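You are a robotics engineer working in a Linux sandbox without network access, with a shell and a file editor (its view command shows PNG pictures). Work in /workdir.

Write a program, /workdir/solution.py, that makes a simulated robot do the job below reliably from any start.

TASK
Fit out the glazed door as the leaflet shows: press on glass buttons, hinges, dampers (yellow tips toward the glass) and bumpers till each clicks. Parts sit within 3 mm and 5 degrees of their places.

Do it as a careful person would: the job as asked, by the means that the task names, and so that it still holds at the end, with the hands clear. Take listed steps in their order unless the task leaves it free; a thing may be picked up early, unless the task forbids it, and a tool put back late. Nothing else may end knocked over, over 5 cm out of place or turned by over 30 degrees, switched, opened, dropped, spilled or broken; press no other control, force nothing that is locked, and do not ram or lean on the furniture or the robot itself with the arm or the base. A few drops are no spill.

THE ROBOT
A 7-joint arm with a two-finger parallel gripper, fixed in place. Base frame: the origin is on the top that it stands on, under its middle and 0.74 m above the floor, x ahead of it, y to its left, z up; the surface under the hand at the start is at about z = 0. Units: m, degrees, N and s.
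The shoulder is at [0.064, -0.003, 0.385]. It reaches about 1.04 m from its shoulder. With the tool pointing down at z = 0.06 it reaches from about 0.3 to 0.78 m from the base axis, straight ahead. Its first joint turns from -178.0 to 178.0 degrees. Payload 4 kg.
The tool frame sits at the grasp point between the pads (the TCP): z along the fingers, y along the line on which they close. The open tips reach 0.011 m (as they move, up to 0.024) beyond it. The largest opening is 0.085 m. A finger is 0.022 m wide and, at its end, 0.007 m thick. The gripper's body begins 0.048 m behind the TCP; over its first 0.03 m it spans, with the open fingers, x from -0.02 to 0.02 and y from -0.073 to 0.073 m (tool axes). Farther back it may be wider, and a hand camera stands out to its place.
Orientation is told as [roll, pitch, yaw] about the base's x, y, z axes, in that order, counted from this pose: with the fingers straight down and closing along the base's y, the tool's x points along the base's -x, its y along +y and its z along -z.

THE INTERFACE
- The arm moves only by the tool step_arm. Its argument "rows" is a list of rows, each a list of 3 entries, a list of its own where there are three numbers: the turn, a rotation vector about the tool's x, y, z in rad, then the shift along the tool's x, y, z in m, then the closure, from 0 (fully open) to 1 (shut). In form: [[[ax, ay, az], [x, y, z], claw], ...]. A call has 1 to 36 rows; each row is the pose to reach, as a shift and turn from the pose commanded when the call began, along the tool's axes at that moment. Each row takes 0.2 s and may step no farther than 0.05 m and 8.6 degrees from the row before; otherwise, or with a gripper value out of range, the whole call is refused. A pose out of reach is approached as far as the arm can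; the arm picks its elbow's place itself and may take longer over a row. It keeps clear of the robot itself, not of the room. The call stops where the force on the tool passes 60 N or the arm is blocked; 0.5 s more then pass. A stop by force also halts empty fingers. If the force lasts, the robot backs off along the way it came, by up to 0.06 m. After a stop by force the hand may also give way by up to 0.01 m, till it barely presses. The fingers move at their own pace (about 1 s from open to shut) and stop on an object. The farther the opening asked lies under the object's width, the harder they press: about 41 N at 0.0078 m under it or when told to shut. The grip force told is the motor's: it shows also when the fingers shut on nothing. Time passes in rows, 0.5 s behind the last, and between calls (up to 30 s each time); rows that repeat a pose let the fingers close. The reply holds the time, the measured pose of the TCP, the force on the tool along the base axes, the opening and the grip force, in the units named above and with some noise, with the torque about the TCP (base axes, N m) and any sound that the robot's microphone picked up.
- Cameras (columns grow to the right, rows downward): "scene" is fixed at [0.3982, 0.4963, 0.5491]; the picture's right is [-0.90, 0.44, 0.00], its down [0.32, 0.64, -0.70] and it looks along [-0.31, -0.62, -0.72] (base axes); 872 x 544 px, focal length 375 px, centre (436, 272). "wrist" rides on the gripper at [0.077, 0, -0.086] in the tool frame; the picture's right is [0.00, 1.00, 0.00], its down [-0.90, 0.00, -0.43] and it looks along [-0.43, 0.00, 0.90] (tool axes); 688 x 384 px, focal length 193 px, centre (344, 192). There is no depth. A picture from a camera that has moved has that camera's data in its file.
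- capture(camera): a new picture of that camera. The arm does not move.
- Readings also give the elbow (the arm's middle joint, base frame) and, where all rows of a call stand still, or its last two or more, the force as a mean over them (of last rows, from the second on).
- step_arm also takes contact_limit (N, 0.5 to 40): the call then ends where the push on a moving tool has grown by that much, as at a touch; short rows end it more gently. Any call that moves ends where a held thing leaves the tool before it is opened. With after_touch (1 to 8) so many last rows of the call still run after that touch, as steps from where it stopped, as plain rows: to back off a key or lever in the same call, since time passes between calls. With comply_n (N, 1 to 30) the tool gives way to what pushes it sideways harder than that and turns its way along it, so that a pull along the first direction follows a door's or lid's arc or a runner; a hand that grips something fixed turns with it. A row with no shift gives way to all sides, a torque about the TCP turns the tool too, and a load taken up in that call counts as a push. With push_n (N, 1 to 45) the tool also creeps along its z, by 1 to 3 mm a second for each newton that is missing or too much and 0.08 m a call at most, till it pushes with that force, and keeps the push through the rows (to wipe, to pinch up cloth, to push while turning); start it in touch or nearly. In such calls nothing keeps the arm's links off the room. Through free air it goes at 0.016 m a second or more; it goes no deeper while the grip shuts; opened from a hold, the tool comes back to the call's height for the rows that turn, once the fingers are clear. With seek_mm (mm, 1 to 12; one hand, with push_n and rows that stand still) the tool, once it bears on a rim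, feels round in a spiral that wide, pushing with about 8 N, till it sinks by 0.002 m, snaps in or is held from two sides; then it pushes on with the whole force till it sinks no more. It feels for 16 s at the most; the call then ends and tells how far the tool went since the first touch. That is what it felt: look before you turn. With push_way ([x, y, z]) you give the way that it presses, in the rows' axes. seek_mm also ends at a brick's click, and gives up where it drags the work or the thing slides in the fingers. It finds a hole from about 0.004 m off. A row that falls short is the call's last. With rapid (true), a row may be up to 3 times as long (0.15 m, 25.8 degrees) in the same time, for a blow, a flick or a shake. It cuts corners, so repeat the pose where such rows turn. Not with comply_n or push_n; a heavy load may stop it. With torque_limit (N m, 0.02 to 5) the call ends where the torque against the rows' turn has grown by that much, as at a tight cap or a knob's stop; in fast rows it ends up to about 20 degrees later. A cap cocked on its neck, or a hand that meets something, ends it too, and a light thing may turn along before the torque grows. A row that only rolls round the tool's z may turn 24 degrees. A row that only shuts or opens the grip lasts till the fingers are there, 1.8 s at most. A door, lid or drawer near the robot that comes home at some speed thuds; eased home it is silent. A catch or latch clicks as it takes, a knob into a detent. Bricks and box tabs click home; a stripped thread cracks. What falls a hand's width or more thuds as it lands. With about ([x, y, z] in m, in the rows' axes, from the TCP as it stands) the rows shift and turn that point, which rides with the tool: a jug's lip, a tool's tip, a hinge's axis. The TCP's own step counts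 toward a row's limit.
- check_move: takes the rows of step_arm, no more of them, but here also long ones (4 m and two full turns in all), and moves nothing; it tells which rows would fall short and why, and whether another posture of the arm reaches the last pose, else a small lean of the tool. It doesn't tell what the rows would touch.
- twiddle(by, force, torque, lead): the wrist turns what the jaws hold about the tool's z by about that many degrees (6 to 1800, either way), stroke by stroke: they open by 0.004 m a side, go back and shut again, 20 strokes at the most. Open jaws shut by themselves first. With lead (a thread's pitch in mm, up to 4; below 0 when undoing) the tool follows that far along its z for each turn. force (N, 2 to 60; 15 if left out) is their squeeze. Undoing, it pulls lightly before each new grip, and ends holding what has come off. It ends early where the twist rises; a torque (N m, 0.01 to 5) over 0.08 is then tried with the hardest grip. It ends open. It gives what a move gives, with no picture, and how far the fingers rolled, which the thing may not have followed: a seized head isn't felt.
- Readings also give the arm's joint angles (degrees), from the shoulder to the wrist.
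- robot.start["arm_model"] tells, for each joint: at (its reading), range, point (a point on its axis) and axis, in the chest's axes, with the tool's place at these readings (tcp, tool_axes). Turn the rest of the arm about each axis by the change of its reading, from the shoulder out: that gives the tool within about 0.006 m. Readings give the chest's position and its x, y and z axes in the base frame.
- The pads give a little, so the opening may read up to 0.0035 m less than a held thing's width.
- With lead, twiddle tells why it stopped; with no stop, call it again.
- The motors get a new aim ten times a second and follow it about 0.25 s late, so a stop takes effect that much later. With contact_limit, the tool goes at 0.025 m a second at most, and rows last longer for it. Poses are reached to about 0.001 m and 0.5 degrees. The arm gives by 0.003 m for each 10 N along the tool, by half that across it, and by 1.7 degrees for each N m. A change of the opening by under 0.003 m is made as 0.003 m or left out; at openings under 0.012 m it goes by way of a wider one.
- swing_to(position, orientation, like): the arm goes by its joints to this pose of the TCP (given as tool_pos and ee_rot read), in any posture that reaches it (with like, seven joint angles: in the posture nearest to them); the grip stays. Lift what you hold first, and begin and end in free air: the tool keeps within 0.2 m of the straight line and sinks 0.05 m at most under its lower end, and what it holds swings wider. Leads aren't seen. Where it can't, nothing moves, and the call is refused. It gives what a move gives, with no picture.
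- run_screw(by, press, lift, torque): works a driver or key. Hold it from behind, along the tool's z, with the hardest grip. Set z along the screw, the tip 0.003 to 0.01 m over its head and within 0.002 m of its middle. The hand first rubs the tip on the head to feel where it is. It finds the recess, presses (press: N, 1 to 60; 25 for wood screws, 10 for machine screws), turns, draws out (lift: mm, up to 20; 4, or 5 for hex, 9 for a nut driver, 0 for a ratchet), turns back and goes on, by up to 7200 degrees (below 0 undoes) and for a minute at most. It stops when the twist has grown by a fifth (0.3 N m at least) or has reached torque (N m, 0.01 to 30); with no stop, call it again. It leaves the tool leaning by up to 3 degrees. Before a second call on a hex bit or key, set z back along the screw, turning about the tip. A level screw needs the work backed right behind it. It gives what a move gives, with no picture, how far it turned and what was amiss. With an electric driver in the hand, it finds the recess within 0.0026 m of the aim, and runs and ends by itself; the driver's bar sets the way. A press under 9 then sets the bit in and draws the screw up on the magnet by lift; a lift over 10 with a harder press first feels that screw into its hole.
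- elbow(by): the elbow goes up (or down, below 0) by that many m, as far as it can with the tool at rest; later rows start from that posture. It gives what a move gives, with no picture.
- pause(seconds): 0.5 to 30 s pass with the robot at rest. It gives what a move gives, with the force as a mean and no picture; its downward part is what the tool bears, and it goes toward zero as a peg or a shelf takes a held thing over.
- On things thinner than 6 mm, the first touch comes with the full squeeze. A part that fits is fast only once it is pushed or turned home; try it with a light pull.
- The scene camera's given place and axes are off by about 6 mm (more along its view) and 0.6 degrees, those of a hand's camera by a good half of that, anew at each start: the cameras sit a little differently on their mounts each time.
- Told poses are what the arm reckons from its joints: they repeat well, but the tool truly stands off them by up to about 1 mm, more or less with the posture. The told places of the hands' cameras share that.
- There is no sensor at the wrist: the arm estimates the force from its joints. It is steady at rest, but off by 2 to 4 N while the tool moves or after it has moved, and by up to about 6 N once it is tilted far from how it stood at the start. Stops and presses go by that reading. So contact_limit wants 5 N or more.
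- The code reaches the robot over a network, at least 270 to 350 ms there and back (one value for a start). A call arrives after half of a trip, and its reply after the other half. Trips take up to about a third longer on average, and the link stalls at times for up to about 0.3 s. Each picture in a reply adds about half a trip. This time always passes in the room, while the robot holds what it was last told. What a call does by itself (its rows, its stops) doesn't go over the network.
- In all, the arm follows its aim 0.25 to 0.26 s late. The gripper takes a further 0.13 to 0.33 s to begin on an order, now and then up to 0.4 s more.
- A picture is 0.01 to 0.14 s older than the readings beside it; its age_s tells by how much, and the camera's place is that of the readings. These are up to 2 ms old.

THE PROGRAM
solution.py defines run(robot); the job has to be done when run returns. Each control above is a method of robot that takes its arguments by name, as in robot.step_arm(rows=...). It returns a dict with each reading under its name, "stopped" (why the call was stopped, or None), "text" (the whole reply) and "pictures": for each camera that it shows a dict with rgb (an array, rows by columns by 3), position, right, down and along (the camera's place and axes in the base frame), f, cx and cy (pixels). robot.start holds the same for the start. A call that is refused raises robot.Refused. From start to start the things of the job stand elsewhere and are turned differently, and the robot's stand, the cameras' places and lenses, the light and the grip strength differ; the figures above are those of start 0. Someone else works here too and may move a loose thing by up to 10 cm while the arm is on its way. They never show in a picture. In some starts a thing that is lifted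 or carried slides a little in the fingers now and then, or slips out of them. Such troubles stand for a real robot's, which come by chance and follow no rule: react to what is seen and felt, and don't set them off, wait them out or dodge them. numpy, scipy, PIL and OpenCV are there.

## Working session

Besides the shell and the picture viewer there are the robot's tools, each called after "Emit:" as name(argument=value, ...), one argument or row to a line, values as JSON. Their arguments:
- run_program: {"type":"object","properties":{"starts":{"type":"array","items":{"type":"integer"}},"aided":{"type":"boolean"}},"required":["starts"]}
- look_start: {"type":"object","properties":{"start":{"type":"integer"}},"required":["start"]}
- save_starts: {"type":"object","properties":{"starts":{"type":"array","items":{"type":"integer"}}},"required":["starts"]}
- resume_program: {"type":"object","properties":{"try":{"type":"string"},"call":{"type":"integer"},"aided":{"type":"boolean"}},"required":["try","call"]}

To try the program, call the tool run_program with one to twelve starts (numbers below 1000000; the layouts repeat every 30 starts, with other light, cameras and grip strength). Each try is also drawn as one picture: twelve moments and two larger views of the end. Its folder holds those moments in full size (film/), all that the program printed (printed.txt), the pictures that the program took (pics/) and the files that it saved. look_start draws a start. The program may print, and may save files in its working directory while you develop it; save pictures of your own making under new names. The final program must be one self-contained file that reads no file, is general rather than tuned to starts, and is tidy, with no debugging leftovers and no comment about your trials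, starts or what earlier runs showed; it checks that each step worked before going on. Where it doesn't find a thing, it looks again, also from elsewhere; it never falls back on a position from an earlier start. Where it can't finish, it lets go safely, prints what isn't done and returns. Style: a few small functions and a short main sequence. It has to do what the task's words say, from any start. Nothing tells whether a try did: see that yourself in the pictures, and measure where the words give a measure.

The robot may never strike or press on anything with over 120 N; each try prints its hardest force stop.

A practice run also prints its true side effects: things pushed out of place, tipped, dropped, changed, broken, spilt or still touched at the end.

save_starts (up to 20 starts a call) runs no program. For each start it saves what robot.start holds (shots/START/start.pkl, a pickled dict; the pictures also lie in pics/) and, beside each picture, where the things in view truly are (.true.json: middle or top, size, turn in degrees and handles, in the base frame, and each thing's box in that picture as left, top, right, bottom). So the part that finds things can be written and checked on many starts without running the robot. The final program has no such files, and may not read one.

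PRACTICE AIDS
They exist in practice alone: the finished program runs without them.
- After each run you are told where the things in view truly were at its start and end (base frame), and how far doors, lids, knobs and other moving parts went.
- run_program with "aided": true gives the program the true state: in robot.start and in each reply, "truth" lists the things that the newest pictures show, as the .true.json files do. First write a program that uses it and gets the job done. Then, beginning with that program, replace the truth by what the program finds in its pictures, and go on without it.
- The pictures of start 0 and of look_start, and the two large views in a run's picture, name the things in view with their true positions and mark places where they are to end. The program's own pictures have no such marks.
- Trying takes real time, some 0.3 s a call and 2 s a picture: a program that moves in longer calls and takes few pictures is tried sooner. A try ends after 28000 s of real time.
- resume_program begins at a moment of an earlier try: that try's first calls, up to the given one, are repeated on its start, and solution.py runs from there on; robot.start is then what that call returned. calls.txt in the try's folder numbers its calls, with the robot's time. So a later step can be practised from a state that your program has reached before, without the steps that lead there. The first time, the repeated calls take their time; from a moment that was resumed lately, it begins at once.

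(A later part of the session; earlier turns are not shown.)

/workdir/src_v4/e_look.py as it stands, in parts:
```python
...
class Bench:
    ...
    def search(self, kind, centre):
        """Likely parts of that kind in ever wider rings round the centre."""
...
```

```bash
cd /workdir && cat > seq.py <<'E'
import glob,re,sys
want=sys.argv[1]; pats=sys.argv[2:]
for f in sorted(sum((glob.glob(f'runs/{p}*/log.txt') for p in pats),[])):
    L=open(f).read().split('\n'); kind=None; cur=None
    for l in L:
        m=re.search(r'seen (\S+)',l)
        if m:
            if cur: print(cur+' -> RETRY'); cur=None
            kind=m.group(1)
        if kind!=want: continue
        if 'plan seat' in l and 'leans' in l: lean=re.search(r'leans \d+ (\d+)',l).group(1)
        if 'held w' in l: cur=f"{f[5:16]} L{lean} "+(re.search(r'err (\[.*?\]) true tilt (\d+)',l) or re.search('()()',l)).expand(r'\1 t\2')
        elif cur:
            v=re.search(r'\[([^\[\]]*)\][^\[\]]*$',l[12:]); v=v.group(1).split()[:3] if v else ['','','']
            if 'lowered [' in l: cur+=f" |low {v[2]}"
            elif ' push ' in l: cur+=' |p'+l.split('push ')[1][:6].split(' F')[0].strip()+(' SNAP' if 'snap' in l else '')+(' '+','.join(v) if len(v)==3 else '')
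            elif 'inspect' in l: cur+=' |insp '+','.join(re.search(r'\[(.*?)\]',l[l.index('inspect'):]).group(1).split()[:4])
            elif 'snap' in l: cur+=' SNAP'
            elif 'regrip' in l: cur+=' |regrip'
            elif 'DONE' in l: print(cur); cur=None
E
python seq.py hinge 027 033 037 04 | cut -c1-230
```

```text
027_start0/ L15 [-1.1 -0.6 -1. ] t0 |low 9.5 |p14 0.8,-1.9,1.7 |p22 0.7,-1.,-0.3 |p32 0.9,-0.8,-0.4 |insp 0.2,-0.3,2.3,3.3 |p22 SNAP ,,
027_start0/ L25 [2.3 1.8 6.7] t3 |low 9.6 |p14 0.4,0.1,8.9 |p22 0.2,0.4,7.7 |p32 0.1,0.5,7.3 |insp 0.2,-0.1,3.2,1.6 |p22 ,, |p32 SNAP ,,
027_start1/ L20 [-0.2  0.4  0.7] t0 |low 2.3 |p22 0.7,0.1,1.5 |p32 SNAP 1.,-0.1,0.5
027_start1/ L25 [ 0.8 -0.4  0.9] t0 |low 11.1 |p14 0.9,0.5,2.5 |p22 0.7,0.1,1.8 |p32 SNAP 1.2,0.1,1.
027_start5/ L25 [ 1.1 -0.3 -2. ] t2 |low 1.6 |p22 0.6,-0.7,-1.9 |p32 0.5,-1.,-4.1 |insp 0.1,-0.5,1.4,2.2 |p22 SNAP ,,
027_start5/ L0 [-0.1  0.5 -0.7] t1 |low 11.3 |p14 -0.6,-1.3,4.9 |p22 -0.3,-0.4,-0.5 |p32 -0.4,0.1,-2.5 |insp -0.5,-0.2,2.,3.1 |p22 SNAP ,,
027_start6/ L10 [0.3 0.1 0.3] t0 |low 9.5 |p22 SNAP 0.3,0.,0.3
027_start6/ L25 [-0.4 -0.1 -0.8] t1 |low 9.6 |p14 0.2,-0.5,1. |p22 0.3,-0.6,-0. |p32 SNAP 0.1,-0.8,-0.9
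033_start2/ L15 [ 0.2 -1.   1.1] t1 |low 3. |p22 SNAP -0.1,-0.3,1.2
033_start2/ L25 [ 0.7 -0.7 -0.4] t1 |low 2. |p22 -0.2,-0.2,-0.1 |p32 SNAP -0.,-0.4,-1.
033_start3/ L10 [-0.   0.5  0.4] t1 |low 2.2 |p22 0.,-0.2,0.9 |p32 SNAP -0.,-0.2,-0.3
033_start3/ L25 [ 0.7 -0.   0.2] t1 |low 1.7 |p22 -0.1,0.3,0.9 |p32 SNAP -0.4,0.2,0.
033_start4/ L15 [ 1.2  0.1 -0.6] t1 |low 1.9 |p22 0.1,-0.4,0.9 |p32 SNAP 0.3,-0.3,-0.6
033_start7/ L25 [-0.7 -0.2 -0.3] t1 |low 2.2 |p22 SNAP -0.3,-0.3,0.3
033_start7/ L25 [-0.9 -0.3 -0.8] t1 |low 9.4 |p22 SNAP -0.4,-0.5,-0.4
033_start8/ L15 [1.2 0.9 0.6] t1 |low 12. |p14 -1.,-0.3,12.1 |p14 2.5 -0.3,0.6,3.7 |p22 -0.4,0.5,3.5 |p32 SNAP -0.4,1.3,-1.3
033_start8/ L25 [1.7 2.2 2.3] t1 |low 15. |p14 -0.2,0.3,14.7 |p14 2.5 -0.3,0.4,1.1 |p22 -0.4,0.1,0.3 |p32 -0.3,-0.,-0.6 |insp -0.1,0.8,2.5,1.9 |p22 SNAP ,,
033_start9/ L15 [ 1.8 -0.1  2.6] t1 |low 15.7 |p14 -0.4,0.3,15.5 |p14 2.5 -1.,0.5,7.7 |p22 -1.1,0.6,7.3 |p32 -1.3,1.,6.6 |insp -0.4,0.7,2.6,1.9 |p22 ,, |p32 SNAP ,,
033_start9/ L30 [ 1.1 -0.1 -1.3] t1 |low 11.8 |p14 -0.,-0.8,11.4 |p14 2.5 0.2,1.2,-1.2 |p22 0.1,1.3,-1.9 |p32 0.1,0.8,-3.1 |insp 0.7,-0.1,2.3,2.2 |p22 SNAP ,,
037_start10 L25 [-0.4  0.6 -1. ] t2 |low 2.8 |p22 -0.2,0.1,-0.2 |p32 SNAP 0.1,-0.,-1.4
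042_start10 L55 [0.2 0.  0.1] t0 |low 14. |low 14.4 |low 2.9 |p22 SNAP 0.3,0.1,1.1
043_start17 L20 [0.7 0.1 0.9] t1 |low 11.2 |p14 0.3,0.4,1.8 |p22 0.5,0.5,0.5 |p32 SNAP 0.8,0.7,-0.9
043_start17 L40 [0.7 0.5 3.9] t0 |low 15.1 |low 9.6 |low 16.2 |p14 -0.1,19.8,15.4 |p14 2.5 0.5,21.3,4.9 |p22 0.4,21.1,4.5 |p32 0.6,21.4,-0.2 |insp 3.9,-4.3,0.5,-2.8 -> RETRY
043_start17 L40 [ 0.3 -0.   0.6] t2 |low 12.4 |low 13.1 |low 7.8 |p22 0.5,-0.8,-0.4 |p32 SNAP 1.,-0.4,-4.6
043_start28 L10 [-1.8 -0.7 -1.3] t1 |low 2. |p22 0.8,-0.5,1. |p32 SNAP 0.9,-0.4,-0.2
043_start28 L30 [-0.6 -0.9  0.5] t1 |low 16.6 |p14 -0.,13.6,12.7 |low 16.2 |low 12.1 |p14 0.9,-0.2,11.7 |p14 2.5 1.3,-1.,10.5 |low 11.4 |p14 0.7,-0.1,10.9 |p14 5 4.1,-2.,3.7 |p22 4.3,-2.1,2.6 |p32 SNAP 4.,-2.4,1.7
043_start4/ L15 [ 2.2  0.2 13.7] t1 |low 17.3 |p14 -0.1,0.3,15.8 |p14 2.5 -0.4,-0.8,16. |low 16.6 |p14 -0.2,-0.4,16.1 |p14 5 5.4,1.1,17.2 -> RETRY
043_start4/ L20 [-2.2  0.2 -5.6] t8 |low 2.8 |p22 0.6,0.3,2.6 |p32 2.4,0.1,0.6 |insp -0.7,2.,7.9,6.1 |p22 ,, |p32 ,, |p42 ,, -> RETRY
043_start4/ L25 [ 0.7 -0.1 -0.6] t0 |low 2.2 |p22 0.5,0.1,1. |p32 0.5,-0.1,0.5 |insp -0.3,0.2,2.5,2.3 |p22 SNAP ,,
043_start4/ L30 [ 0.7 -0.4 -1. ] t0 |low 10.9 |p14 -0.,-0.1,1.6 |p22 0.,-0.6,-0.3 |p32 0.2,-0.8,-1.8 |insp 0.4,-0.5,1.7,2.3 |p22 ,, |p32 SNAP ,,
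043_start8/ L15 [0.9 0.3 0.3] t0 |low 11.2 |p14 -0.1,0.3,1.2 |p22 -0.,0.2,1. |p32 -0.1,0.1,-0.6 |insp 0.,-0.1,2.2,2.8 |p22 ,, |p32 SNAP ,,
043_start8/ L25 [0.4 0.2 0.4] t0 |low 11. |p14 -0.5,0.1,1.8 |p22 -0.6,-0.1,1.1 |p32 -0.4,-0.4,-0.5 |insp 0.2,0.4,2.5,1.4 |p22 ,, |p32 SNAP ,,
043_start9/ L15 [ 1.   0.8 -0.6] t0 |low 10.8 |p14 0.1,1.,1.6 |p22 0.1,1.1,0.8 |p32 0.1,1.,0.3 |insp -0.,-0.1,1.4,0.9 |p22 ,, |p32 SNAP ,,
043_start9/ L25 [ 1.1 -0.  -0.7] t1 |low 11.3 |p14 -0.4,0.9,1.3 |p22 -0.4,0.6,-0.3 |p32 -0.4,0.2,-1.4 |insp 0.2,-0.4,2.2,2. |p22 SNAP ,,
045_start10 L15 [ 0.5  0.6 -1.5] t1 |low 9.6 |p14 -0.2,0.8,0.6 |p22 -0.1,0.8,0.1 |p32 SNAP -0.1,0.6,-1.
045_start10 L40 [-0.2 -0.5 -1.4] t0 |low 15.4 |low 1.9 |p22 -0.1,0.1,0.2 |p32 SNAP 0.1,0.2,-0.3
045_start11 L0 [ 0.2  0.6 -3.2] t2 |low 0.8 |p22 0.5,0.,-2.1 |p32 SNAP 0.3,0.,-2.8
045_start11 L20 [ 0.  -0.1  0.1] t0 |low 2.3 |p22 SNAP 0.1,-0.,0.1
045_start12 L15 [1.5 0.2 0.1] t2 |low 11.5 |p14 -0.2,-0.5,4.8 |p22 -0.1,-0.6,4.4 |p32 -0.1,-0.6,4. |insp -0.5,0.,2.4,3.3 |p22 SNAP ,,
045_start12 L30 [-0.4  0.4 -0.4] t2 |low 10.2 |p14 -0.,-0.1,1. |p22 -0.,-0.6,0.1 |p32 SNAP 0.,-0.4,-0.7
045_start13 L25 [ 0.9 -0.  -0.4] t1 |low 3. |p22 -0.,-0.5,1.2 |p32 SNAP -0.4,-0.5,-0.6
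045_start13 L25 [-0.3 -0.1 -0.5] t0 |low 10.6 |p14 -0.3,-0.2,1.4 |p22 -0.3,-0.5,1. |p32 -0.4,-1.1,-0.8 |insp -0.3,-0.2,3.2,2.6 |p22 SNAP ,,
045_start14 L15 [ 1.  -0.2  0.3] t1 |low 2.2 |p22 SNAP -0.3,-0.,0.5
045_start14 L25 [ 2.4 -0.3  0.5] t0 |low 11.9 |p14 -0.1,0.2,4.9 |p22 -0.1,-0.1,1.3 |p32 SNAP -0.1,-0.4,0.3
045_start15 L20 [ 0.2 -0.3 -0.7] t3 |low 3.3 |p22 0.2,-1.5,-0.3 |p32 0.1,-1.5,-1.4 |insp 0.4,-0.4,1.9,3. |p22 SNAP ,,
045_start15 L35 [-0.5 -0.3 -0.4] t1 |low 14.6 |low 11.3 |p14 -0.2,-1.,5.9 |p22 -0.4,-1.7,3.9 |p32 -0.4,-2.,2.6 |insp -0.,0.4,9.9,8.3 |p22 ,, |p32 ,, |p42 ,, -> RETRY
045_start15 L35 [-3.1 -0.  -2. ] t11 |low 14.8 |low 8.8 |p22 0.,-1.4,4.3 |p32 -0.1,-1.6,-0.9 |insp 0.,4.3,10.9,8. -> RETRY
045_start15 L45 [0.9 0.2 0.1] t2 |low 14.8 |low 1.9 |p22 -0.2,-0.2,0.7 |p32 -0.3,-1.1,-3.2 |insp 0.1,0.,2.8,3.1 |p22 SNAP ,,
```

Emit:
run_program(
  starts=[16,17,18,19,20,21],
  aided=true,
)

```text
start 16: the program ran to its end; ended at 1476 s after 762 calls; force stops 0; side effects: none; picture: runs/046_start16/film.png
truly, at the start (base frame, m): glass button middle [0.148, -0.47, 0.01], turned -178.0 degrees; glass button middle [0.449, -0.507, 0.01], turned 17.0 degrees; glass button middle [0.075, -0.453, 0.01], turned 91.0 degrees; glass button middle [0.123, -0.326, 0.01], turned 134.0 degrees; cup hinge middle [0.188, 0.383, 0.011], turned -37.0 degrees; cup hinge middle [0.23, 0.18, 0.023], turned -87.0 degrees; clip-on damper middle [0.422, 0.345, 0.01], turned -20.0 degrees; clip-on damper middle [0.334, 0.213, 0.018], turned -173.0 degrees; door bumper middle [0.207, -0.338, 0.007], turned 111.0 degrees; door bumper middle [0.076, -0.508, 0.007], turned 96.0 degrees; leaflet middle [0.662, -0.097, 0.133], turned -92.0 degrees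; glazed door middle [0.36, -0.1, 0.025], turned -90.0 degrees; peg block middle [0.277, -0.441, 0.009], turned -83.0 degrees
truly, at the end (base frame, m): glass button middle [0.315, 0.04, 0.034], turned -25.0 degrees; glass button middle [0.315, -0.24, 0.034], turned 102.0 degrees; glass button middle [0.405, 0.04, 0.034], turned -88.0 degrees; glass button middle [0.405, -0.24, 0.034], turned -136.0 degrees; cup hinge middle [0.211, 0.015, 0.037], turned -90.0 degrees; cup hinge middle [0.211, -0.215, 0.037], turned -90.0 degrees; clip-on damper middle [0.197, -0.215, 0.054], turned -90.0 degrees; clip-on damper middle [0.197, 0.015, 0.054], turned -90.0 degrees; door bumper middle [0.48, 0.07, 0.034], turned 98.0 degrees; door bumper middle [0.48, -0.27, 0.034], turned 110.0 degrees; glazed door middle [0.36, -0.1, 0.025], turned -90.0 degrees; leaflet middle [0.662, -0.097, 0.133], turned -92.0 degrees; hinge board middle [0.269, 0.221, 0.012], turned -87.0 degrees; peg block middle [0.277, -0.441, 0.009], turned -83.0 degrees
Trying again with a glass button: the glass button is no longer where it was.
fitted 10 clicks 10 pops 0 real 751

start 17: the program ran to its end; ended at 1826 s after 902 calls; force stops 0; side effects: none; picture: runs/046_start17/film.png
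truly, at the start (base frame, m): glass button middle [0.635, -0.156, 0.01], turned -115.0 degrees; glass button middle [0.348, -0.16, 0.01], turned -22.0 degrees; glass button middle [0.413, -0.05, 0.008], turned 30.0 degrees; glass button middle [0.425, -0.268, 0.01], turned -133.0 degrees; cup hinge middle [0.105, 0.433, 0.014], turned -143.0 degrees; cup hinge middle [0.011, 0.292, 0.023], turned -48.0 degrees; clip-on damper middle [0.064, 0.364, 0.018], turned 77.0 degrees; clip-on damper middle [-0.089, 0.464, 0.01], turned 148.0 degrees; door bumper middle [0.535, 0.028, 0.007], turned -13.0 degrees; door bumper middle [0.615, -0.007, 0.007], turned 16.0 degrees; peg block middle [0.502, -0.099, 0.009], turned -45.0 degrees; glazed door middle [0.325, 0.184, 0.025], turned -45.0 degrees; leaflet middle [0.558, 0.372, 0.133], turned -48.0 degrees
truly, at the end (base frame, m): glass button middle [0.259, 0.316, 0.034], turned 33.0 degrees; glass button middle [0.456, 0.117, 0.034], turned 39.0 degrees; glass button middle [0.195, 0.253, 0.034], turned -2.0 degrees; glass button middle [0.392, 0.054, 0.034], turned -11.0 degrees; cup hinge middle [0.3, -0.001, 0.037], turned -46.0 degrees; cup hinge middle [0.138, 0.162, 0.037], turned -46.0 degrees; clip-on damper middle [-0.111, 0.534, 0.01], turned 125.0 degrees; clip-on damper middle [0.29, -0.011, 0.054], turned -46.0 degrees; hinge board middle [0.016, 0.348, 0.012], turned -48.0 degrees
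Trying again with a damper: the damper is no longer where it was.
Trying again with a damper: the damper did not go in.
Trying again with a damper: the part has left the fingers.
Trying again with a damper: the part has left the fingers.
Trying again with a damper: no clear route.
Trying again with a damper: no clear route.
Trying again with a damper: no clear route.
Trying again with a damper: no clear route.
Trying again with a damper: no clear route.
Trying again with a damper: no clear route.
Trying again with a damper: no clear route.
Trying again with a damper: no clear route.
Trying again with a damper: no clear route.
Trying again with a damper: no clear route.
Trying again with a damper: no clear route.
Trying again with a damper: no clear route.
Trying again with a damper: no clear route.
Trying again with a damper: no clear route.
Trying again with a damper: no clear route.
Stopped: a damper could not be fitted. Not fitted: damper, bumper, bumper.
fitted 7 clicks 7 pops 0 real 1077

start 18: the program ran to its end; ended at 1202 s after 650 calls; force stops 0; side effects: none; picture: runs/046_start18/film.png
truly, at the start (base frame, m): glass button middle [0.153, -0.551, 0.01], turned 106.0 degrees; glass button middle [0.22, -0.349, 0.01], turned -66.0 degrees; glass button middle [0.496, -0.438, 0.01], turned 33.0 degrees; glass button middle [0.142, -0.353, 0.01], turned 73.0 degrees; cup hinge middle [0.224, 0.254, 0.023], turned -85.0 degrees; cup hinge middle [0.232, 0.177, 0.023], turned -85.0 degrees; clip-on damper middle [0.319, 0.375, 0.01], turned -151.0 degrees; clip-on damper middle [0.385, 0.218, 0.017], turned 83.0 degrees; door bumper middle [0.378, -0.515, 0.007], turned -139.0 degrees; door bumper middle [0.126, -0.25,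 0.007], turned 51.0 degrees; peg block middle [0.285, -0.425, 0.009], turned -90.0 degrees; glazed door middle [0.36, -0.1, 0.025], turned -90.0 degrees
truly, at the end (base frame, m): glass button middle [0.405, -0.24, 0.034], turned 124.0 degrees; glass button middle [0.314, 0.039, 0.034], turned 9.0 degrees; glass button middle [0.315, -0.241, 0.034], turned 94.0 degrees; glass button middle [0.404, 0.04, 0.034], turned 161.0 degrees; cup hinge middle [0.21, 0.014, 0.037], turned -90.0 degrees; cup hinge middle [0.211, -0.216, 0.037], turned -89.0 degrees; clip-on damper middle [0.197, -0.216, 0.054], turned -90.0 degrees; clip-on damper middle [0.197, 0.014, 0.054], turned -90.0 degrees; door bumper middle [0.479, 0.07, 0.034], turned -2.0 degrees; door bumper middle [0.48, -0.27, 0.034], turned 117.0 degrees; glazed door middle [0.359, -0.1, 0.025], turned -90.0 degrees; leaflet middle [0.645, -0.011, 0.133], turned -90.0 degrees; peg block middle [0.285, -0.425, 0.009], turned -90.0 degrees; hinge board middle [0.269, 0.219, 0.012], turned -85.0 degrees
Trying again with a damper: the damper is no longer where it was.
fitted 10 clicks 10 pops 0 real 572

start 19: the program ran to its end; ended at 1611 s after 812 calls; force stops 0; side effects: none; picture: runs/046_start19/film.png
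truly, at the start (base frame, m): glass button middle [0.31, -0.514, 0.01], turned -90.0 degrees; glass button middle [0.452, -0.504, 0.01], turned 154.0 degrees; glass button middle [0.405, -0.45, 0.018], turned 68.0 degrees; glass button middle [0.148, -0.329, 0.01], turned 163.0 degrees; cup hinge middle [0.161, 0.377, 0.011], turned -89.0 degrees; cup hinge middle [0.393, 0.174, 0.017], turned 66.0 degrees; clip-on damper middle [0.337, 0.307, 0.014], turned -2.0 degrees; clip-on damper middle [0.504, 0.219, 0.01], turned -173.0 degrees; leaflet middle [0.649, -0.122, 0.133], turned -91.0 degrees; glazed door middle [0.36, -0.1, 0.025], turned -90.0 degrees
truly, at the end (base frame, m): glass button middle [0.315, -0.24, 0.034], turned -8.0 degrees; glass button middle [0.405, -0.239, 0.034], turned -146.0 degrees; glass button middle [0.313, 0.04, 0.034], turned 176.0 degrees; glass button middle [0.403, 0.041, 0.034], turned -93.0 degrees; cup hinge middle [0.211, -0.215, 0.037], turned -90.0 degrees; cup hinge middle [0.21, 0.015, 0.037], turned -89.0 degrees; clip-on damper middle [0.196, 0.014, 0.054], turned -89.0 degrees; clip-on damper middle [0.198, -0.215, 0.054], turned -90.0 degrees; door bumper middle [0.481, -0.269, 0.034], turned -154.0 degrees; door bumper middle [0.478, 0.071, 0.034], turned -66.0 degrees; glazed door middle [0.359, -0.099, 0.025], turned -90.0 degrees; leaflet middle [0.649, -0.122, 0.133], turned -91.0 degrees; peg block middle [0.318, -0.414, 0.009], turned -85.0 degrees; hinge board middle [0.296, 0.218, 0.012], turned -87.0 degrees
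fitted 10 clicks 10 pops 0 real 820

start 20: the program ran to its end; ended at 1584 s after 779 calls; force stops 0; side effects: none; picture: runs/046_start20/film.png
truly, at the start (base frame, m): glass button middle [0.323, -0.139, 0.01], turned -34.0 degrees; glass button middle [0.15, -0.265, 0.01], turned 114.0 degrees; glass button middle [0.445, -0.303, 0.01], turned 109.0 degrees; glass button middle [0.423, -0.146, 0.01], turned -104.0 degrees; cup hinge middle [0.194, 0.479, 0.017], turned -176.0 degrees; cup hinge middle [0.457, 0.422, 0.011], turned -101.0 degrees; clip-on damper middle [0.294, 0.495, 0.018], turned 85.0 degrees; clip-on damper middle [0.263, 0.381, 0.018], turned 178.0 degrees; door bumper middle [0.485, -0.189, 0.007], turned 68.0 degrees; door bumper middle [0.273, -0.364, 0.007], turned 77.0 degrees; peg block middle [0.285, -0.225, 0.009], turned -90.0 degrees; tub of wood filler middle [0.645, -0.5, 0.034], turned -77.0 degrees; leaflet middle [0.645, 0.058, 0.133], turned -93.0 degrees
truly, at the end (base frame, m): glass button middle [0.314, -0.041, 0.034], turned 25.0 degrees; glass button middle [0.404, -0.041, 0.034], turned 150.0 degrees; glass button middle [0.404, 0.239, 0.034], turned -114.0 degrees; glass button middle [0.314, 0.239, 0.034], turned -58.0 degrees; cup hinge middle [0.211, 0.214, 0.037], turned -90.0 degrees; cup hinge middle [0.21, -0.016, 0.037], turned -90.0 degrees; clip-on damper middle [0.197, 0.214, 0.054], turned -90.0 degrees; clip-on damper middle [0.197, -0.016, 0.054], turned -90.0 degrees; door bumper middle [0.48, 0.269, 0.034], turned 24.0 degrees; door bumper middle [0.479, -0.071, 0.034], turned 101.0 degrees; glazed door middle [0.359, 0.099, 0.025], turned -90.0 degrees;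 leaflet middle [0.645, 0.058, 0.133], turned -93.0 degrees; peg block middle [0.285, -0.225, 0.009], turned -90.0 degrees; hinge board middle [0.219, 0.422, 0.012], turned -82.0 degrees
Trying again with a glass button: the glass button is no longer where it was.
fitted 10 clicks 10 pops 0 real 787

start 21: the program ran to its end; ended at 1042 s after 532 calls; force stops 0; side effects: none; picture: runs/046_start21/film.png
truly, at the start (base frame, m): glass button middle [0.143, -0.311, 0.01], turned 47.0 degrees; glass button middle [0.145, -0.147, 0.01], turned 127.0 degrees; glass button middle [0.43, -0.153, 0.01], turned -80.0 degrees; glass button middle [0.48, -0.162, 0.01], turned 85.0 degrees; cup hinge middle [0.184, 0.561, 0.011], turned -84.0 degrees; cup hinge middle [0.464, 0.379, 0.011], turned 43.0 degrees; clip-on damper middle [0.375, 0.548, 0.01], turned -148.0 degrees; clip-on damper middle [0.255, 0.438, 0.018], turned 121.0 degrees; door bumper middle [0.372, -0.144, 0.007], turned 7.0 degrees; leaflet middle [0.642, 0.123, 0.133], turned -90.0 degrees; glazed door middle [0.36, 0.1, 0.025], turned -90.0 degrees
truly, at the end (base frame, m): glass button middle [0.405, -0.04, 0.034], turned 106.0 degrees; glass button middle [0.405, 0.24, 0.034], turned 27.0 degrees; glass button middle [0.315, -0.04, 0.034], turned 112.0 degrees; cup hinge middle [0.184, 0.561, 0.011], turned -84.0 degrees; cup hinge middle [0.464, 0.379, 0.011], turned 43.0 degrees; clip-on damper middle [0.375, 0.548, 0.01], turned -148.0 degrees; clip-on damper middle [0.255, 0.438, 0.018], turned 121.0 degrees; door bumper middle [0.372, -0.144, 0.007], turned 7.0 degrees; peg block middle [0.285, -0.225, 0.009], turned -90.0 degrees; glazed door middle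 [0.36, 0.1, 0.025], turned -90.0 degrees
Trying again with a glass button: the glass button is no longer where it was.
Trying again with a glass button: no glass button was found.
Trying again with a glass button: no glass button was found.
Trying again with a glass button: survey budget.
Trying again with a glass button: survey budget.
Trying again with a glass button: survey budget.
Trying again with a glass button: survey budget.
Trying again with a glass button: survey budget.
Trying again with a glass button: survey budget.
Trying again with a glass button: survey budget.
Trying again with a glass button: survey budget.
Trying again with a glass button: survey budget.
Trying again with a glass button: survey budget.
Trying again with a glass button: survey budget.
Trying again with a glass button: survey budget.
Trying again with a glass button: survey budget.
Trying again with a glass button: survey budget.
Trying again with a glass button: survey budget.
Trying again with a glass button: survey budget.
Trying again with a glass button: survey budget.
Trying again with a glass button: survey budget.
Stopped: a glass button could not be fitted. Not fitted: glass button, hinge, hinge, damper, damper, bumper, bumper.
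fitted 3 clicks 3 pops 0 real 484
```

```bash
cd /workdir && awk '/DONE damper/{c++} c>=1' runs/046_start17/log.txt | grep -v "plan seat inf" | cut -c1-190 | head -90; echo; awk '/DONE glass/{c++} c>=3' runs/046_start21/log.txt | cut -c1-330 | head -30; grep survey runs/046_start21/log.txt | head -1
```

```text
[884 c457 r436] DONE damper
[896 c464 r443] seen damper [0.064 0.364 0.019] tilt 0 score 0.63 err [-0.1  0.2  0.8] true tilt 0 yaw 77.0
[896 c464 r448]   plan seat 6.6 room 0.004 0.25 leans 35 35 grip [ 0.  21.9  0.8]
[933 c481 r462]   held w 0.0224 top 0.103 err [0.9 1.2 1.3] true tilt 2 yaw -45.0 my tilt 0
[941 c486 r466]   lowered [ 0.6 29.6  1.4 -0.1  0.2  0.3] None
[944 c487 r469]   slid in True [ 0.1  0.1  0.2  0.3  0.1 -0. ]
[947 c490 r471]   lowered [-0.1  0.2  0.9 -0.3  0.  -0.2] None
[949 c491 r473]   push 22  F 23.0 w 0.0224   [ 0.1  0.5 -0.2 -1.3  0.2 -0.2]
[951 c492 r474]   push 32  F 31.2 w 0.0224   [-0.1  0.  -0.9 -1.6  0.2 -0.2]
[959 c497 r478]   regrip 0.0224
[965 c502 r482]   lowered [-0.2  0.4  0.4  0.1  0.   0. ] None
[967 c503 r483]   push 22  F 22.5 w 0.0224   [ 0.1  1.3 -4.1 -0.7  0.1  0.2]
[968 c504 r484]   push 32  F 26.9 w 0.0224   [ 0.1  0.6 -8.1 -0.9 -0.   0.2]
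[977 c510 r491]   lowered [-0.2  2.4  0.9 -0.2  0.2  0. ] None
[979 c511 r493]   push 22  F 20.6 w 0.0224   [-0.3  0.5 -8.  -1.5  0.3  0.1]
[981 c512 r494]   push 32  F 31.3 w 0.0224   [-0.2  0.4 -8.1 -1.9  0.2  0.1]
[987 c518 r499]   lowered [-0.5  0.3 -7.5 -0.2  0.2 -0.2] None
[989 c519 r501]   push 22  F 21.3 w 0.0224   [-0.1  0.2 -8.4 -1.   0.2 -0.1]
[991 c520 r502]   push 32  F 31.7 w 0.0224   [-0.2  0.1 -8.3 -1.4  0.2 -0.1]
[998 c524 r508]   lowered [-0.2  7.   1.2 -0.2  0.2 -0.2] None
[1000 c525 r510]   push 22  F 22.4 w 0.0224   [-0.4  7.1 -8.4 -1.1  0.2 -0.3]
[1002 c526 r511]   push 32  F 32.6 w 0.0224   [-0.4  7.  -8.3 -1.7  0.2 -0.3]
[1009 c532 r517]   lowered [ 0.1 -0.7 -3.9  0.2 -0.2  0.1] None
[1010 c533 r518]   push 22  F 21.8 w 0.0224   [-0.4 -0.8 -8.5 -0.7 -0.1  0.1]
[1012 c534 r519]   push 32  F 32.3 w 0.0224   [-0.4 -0.9 -8.4 -1.1 -0.2  0. ]
[1019 c538 r524]   ! insert the damper did not go in
[1034 c545 r535]   lowered [-191.5  113.7  -37.     0.1   -0.   122.2] None
[1054 c556 r545] seen damper [0.066 0.363 0.019] tilt 0 score 0.71 err [-1.2  0.6  0.7] true tilt 0 yaw 78.0
[1054 c556 r550]   plan seat 6.2 room 0.004 0.25 leans 35 35 grip [ 0.  21.9  0.8]
[1090 c573 r563]   held w 0.0224 top 0.103 err [0.3 0.7 1.5] true tilt 0 yaw -44.0 my tilt 0
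[1096 c577 r567]   lowered [ 0.1 29.9  1.2  0.2  0.   0. ] None
[1099 c578 r569]   slid in True [-0.4  1.8  1.2 -0.1  0.2 -0.1]
[1106 c583 r573]   lowered [-0.4  1.7  1.2 -0.   0.2 -0.1] None
[1107 c584 r575]   push 22  F 22.0 w 0.0224   [-0.4  1.8 -0.1 -0.7 -0.1  0.1]
[1109 c585 r576]   push 32  F 30.4 w 0.0224   [-0.4  1.7  0.  -1.  -0.1  0.1]
[1117 c590 r580]   regrip 0.0224
[1125 c596 r584]   lowered [ 0.1 -0.3 -0.2 -0.1  0.1 -0.2] None
[1126 c597 r586]   push 22  F 21.2 w 0.0224   [ 0.1  0.8 -2.9 -0.8 -0.   0. ]
[1128 c598 r587]   push 32  F 27.8 w 0.0224   [ 0.1  0.4 -6.  -1.  -0.   0. ]
[1136 c604 r592]   lowered [ 0.1  3.4  1.1 -0.  -0.  -0.2] None
[1137 c605 r593]   push 22  F 21.4 w 0.0224   [ 0.2  1.5 -5.8 -1.4  0.1 -0.1]
[1139 c606 r594]   push 32  F 31.4 w 0.0224   [ 0.1  1.3 -7.6 -1.7  0.1 -0.1]
[1146 c612 r599]   lowered [ 0.3 -0.3 -4.2  0.1  0.2 -0.1] None
[1148 c613 r600]   push 22  F 22.9 w 0.0224   [ 0.3 -0.1 -7.7 -0.8  0.1 -0. ]
[1149 c614 r602]   push 32  F 31.0 w 0.0224   [ 0.3 -0.2 -7.7 -1.1  0.2  0. ]
[1159 c620 r608]   lowered [-0.4  4.9  0.8 -0.4  0.1  0.2] None
[1160 c621 r609]   push 22  F 18.4 w 0.0224   [-0.2  5.9 -7.9 -0.9  0.2  0.1]
[1162 c622 r611]   push 32  F 31.4 w 0.0224   [-0.2  5.8 -7.8 -1.5  0.2  0.1]
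[1169 c628 r616]   lowered [-0.2  0.7 -5.9 -0.2  0.2  0.1] None
[1171 c629 r618]   push 22  F 21.4 w 0.0224   [-0.6  0.2 -7.9 -1.   0.2  0.1]
[1173 c630 r620]   push 32  F 32.1 w 0.0224   [-0.6  0.1 -7.9 -1.4  0.3 -0. ]
[1180 c634 r629]     step_arm heard None stopped stopped in row 6: the held thing left the tool; the commanded pose is now the measured one w 0.0
[1182 c634 r629]   ! insert the part has left the fingers
[1201 c646 r640] seen damper [0.193 0.214 0.048] tilt 18 score 0.1 err [ 73.4 -30.    4. ] true tilt 180 yaw -141.0
[1212 c652 r643]   scan 2
[1223 c659 r654] seen damper [0.119 0.244 0.045] tilt 180 score 0.59 err [-1.1  0.5  0.9] true tilt 180 yaw -141.0
[1223 c659 r689]   plan table tilt 70 w 0.049 8.1 room 0.001 0.4 leans 50 60 grip [8.7 5.3 6.5]
[1290 c679 r710]     swing_to heard None stopped the held thing left the tool; the commanded pose is now the measured one w 0.0264
[1294 c680 r710]   ! deliver the part has left the fingers
[1310 c691 r719] seen damper [0.014 0.526 0.011] tilt 0 score 0.03 err [42.3 22.6  0.8] true tilt 180 yaw -73.0
[1319 c697 r722]   scan 2
[1330 c704 r730] seen damper [-0.028  0.503  0.011] tilt 180 score 0.66 err [-0.4  0.4  1. ] true tilt 180 yaw -73.0
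[1330 c704 r771]   plan table tilt 90 w 0.049 6.4 room 0.001 0.4 leans 30 60 grip [6.3 5.3 6.4]
[1407 c727 r796]   lowered [ -6.2 -14.2  49.2  84.1  -0.1   0.1] None
[1433 c741 r809] seen damper [-0.118  0.536  0.012] tilt 90 score 0.5 err [ 0.1 -0.1  0.6] true tilt 90 yaw -65.0
[1433 c741 r841]   plan table tilt 30 w 0.049 3.0 room 0.001 0.4 leans 15 45 grip [6.8 5.3 4.2]
[1501 c762 r863]   lowered [-38.1   3.  -21.1  46.8  -0.2 -80.8] None
[1523 c775 r873] seen damper [-0.111  0.534  0.011] tilt 0 score 0.72 err [-0.   0.2  0.7] true tilt 0 yaw 125.0
[1523 c775 r877]   plan seat 6.8 room 0.004 0.25 leans 35 35 grip [ 0.  21.9  0.8]
[1531 c776 r879]   ! pick no clear route
[1542 c784 r885] seen damper [-0.111  0.534  0.011] tilt 0 score 0.7 err [-0.1  0.4  0.6] true tilt 0 yaw 125.0
[1542 c784 r889]   plan seat 6.9 room 0.004 0.25 leans 35 35 grip [ 0.  21.9  0.8]
[1550 c785 r891]   ! pick no clear route
[1562 c793 r898] seen damper [-0.111  0.534  0.01 ] tilt 0 score 0.69 err [-0.1  0.4  0.4] true tilt 0 yaw 125.0
[1562 c793 r901]   plan seat 6.8 room 0.004 0.25 leans 35 35 grip [ 0.  21.9  0.8]
[1570 c794 r903]   ! pick no clear route
[1583 c802 r910] seen damper [-0.111  0.534  0.011] tilt 0 score 0.7 err [-0.1  0.3  0.6] true tilt 0 yaw 125.0
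[1583 c802 r914]   plan seat 6.8 room 0.004 0.25 leans 35 35 grip [ 0.  21.9  0.8]
[1590 c803 r916]   ! pick no clear route
[1602 c811 r924] seen damper [-0.111  0.534  0.01 ] tilt 0 score 0.7 err [-0.1  0.3  0.5] true tilt 0 yaw 125.0
[1602 c811 r929]   plan seat 6.8 room 0.004 0.25 leans 35 35 grip [ 0.  21.9  0.8]
[1612 c812 r932]   ! pick no clear route
[1625 c820 r940] seen damper [-0.111  0.534  0.011] tilt 0 score 0.69 err [-0.   0.3  0.5] true tilt 0 yaw 125.0
[1625 c820 r945]   plan seat 6.8 room 0.004 0.25 leans 35 35 grip [ 0.  21.9  0.8]
[1634 c821 r948]   ! pick no clear route
[1647 c829 r956] seen damper [-0.111  0.534  0.011] tilt 0 score 0.68 err [0.1 0.4 0.6] true tilt 0 yaw 125.0
[1647 c829 r961]   plan seat 6.8 room 0.004 0.25 leans 35 35 grip [ 0.  21.9  0.8]
[1657 c830 r964]   ! pick no clear route
[1669 c838 r971] seen damper [-0.111  0.534  0.011] tilt 0 score 0.69 err [-0.   0.4  0.6] true tilt 0 yaw 125.0
[1669 c838 r975]   plan seat 6.8 room 0.004 0.25 leans 35 35 grip [ 0.  21.9  0.8]

[631 c324 r294] DONE glass button
[809 c422 r380] survey [('damper', 255, 437, 0.67), ('damper', 376, 547, 0.64), ('hinge', 185, 561, 0.63), ('hinge', 464, 380, 0.54), ('bumper', 371, -145, 0.57), ('bumper', 275, -321, 0.49)]
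[844 c431 r392] seen glass button [0.241 0.11  0.043] tilt 44 score 0.31 err [-73.5 149.7   9. ] true tilt 0 yaw 112.0
[854 c438 r397] seen glass button [0.241 0.089 0.043] tilt 44 score 0.3 err [-73.5 129.1   9.1] true tilt 0 yaw 112.0
[854 c438 r397]   ! locate no glass button was found
[1006 c520 r470] survey [('button', 92, -101, 0.69), ('damper', 254, 437, 0.67), ('damper', 375, 547, 0.66), ('hinge', 464, 379, 0.66), ('hinge', 185, 560, 0.57), ('bumper', 372, -144, 0.59), ('bumper', 273, -317, 0.59)]
[1042 c532 r484] seen glass button [ 0.087 -0.104  0.009] tilt 44 score 0.34 err [-3.4 -0.5 -1. ] true tilt 0 yaw 125.0
[1042 c532 r484]   ! locate no glass button was found
[1042 c532 r484]   ! locate survey budget
[1042 c532 r484]   ! locate survey budget
[1042 c532 r484]   ! locate survey budget
[1042 c532 r484]   ! locate survey budget
[1042 c532 r484]   ! locate survey budget
[1042 c532 r484]   ! locate survey budget
[1042 c532 r484]   ! locate survey budget
[1042 c532 r484]   ! locate survey budget
[1042 c532 r484]   ! locate survey budget
[1042 c532 r484]   ! locate survey budget
[1042 c532 r484]   ! locate survey budget
[1042 c532 r484]   ! locate survey budget
[1042 c532 r484]   ! locate survey budget
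[1042 c532 r484]   ! locate survey budget
[1042 c532 r484]   ! locate survey budget
[1042 c532 r484]   ! locate survey budget
[1042 c532 r484]   ! locate survey budget
[1042 c532 r484]   ! locate survey budget
[1042 c532 r484]   ! install a glass button could not be fitted
[178 c90 r89] survey [('button', 143, -311, 0.95), ('button', 145, -147, 0.94), ('button', 480, -162, 0.93), ('button', 430, -153, 0.92), ('damper', 254, 437, 0.63), ('damper', 375, 547, 0.6), ('hinge', 185, 561, 0.58), ('hinge', 464, 381, 0.43), ('bumper', 372, -144, 0.65), ('bumper', 273, -317, 0.63)]
```

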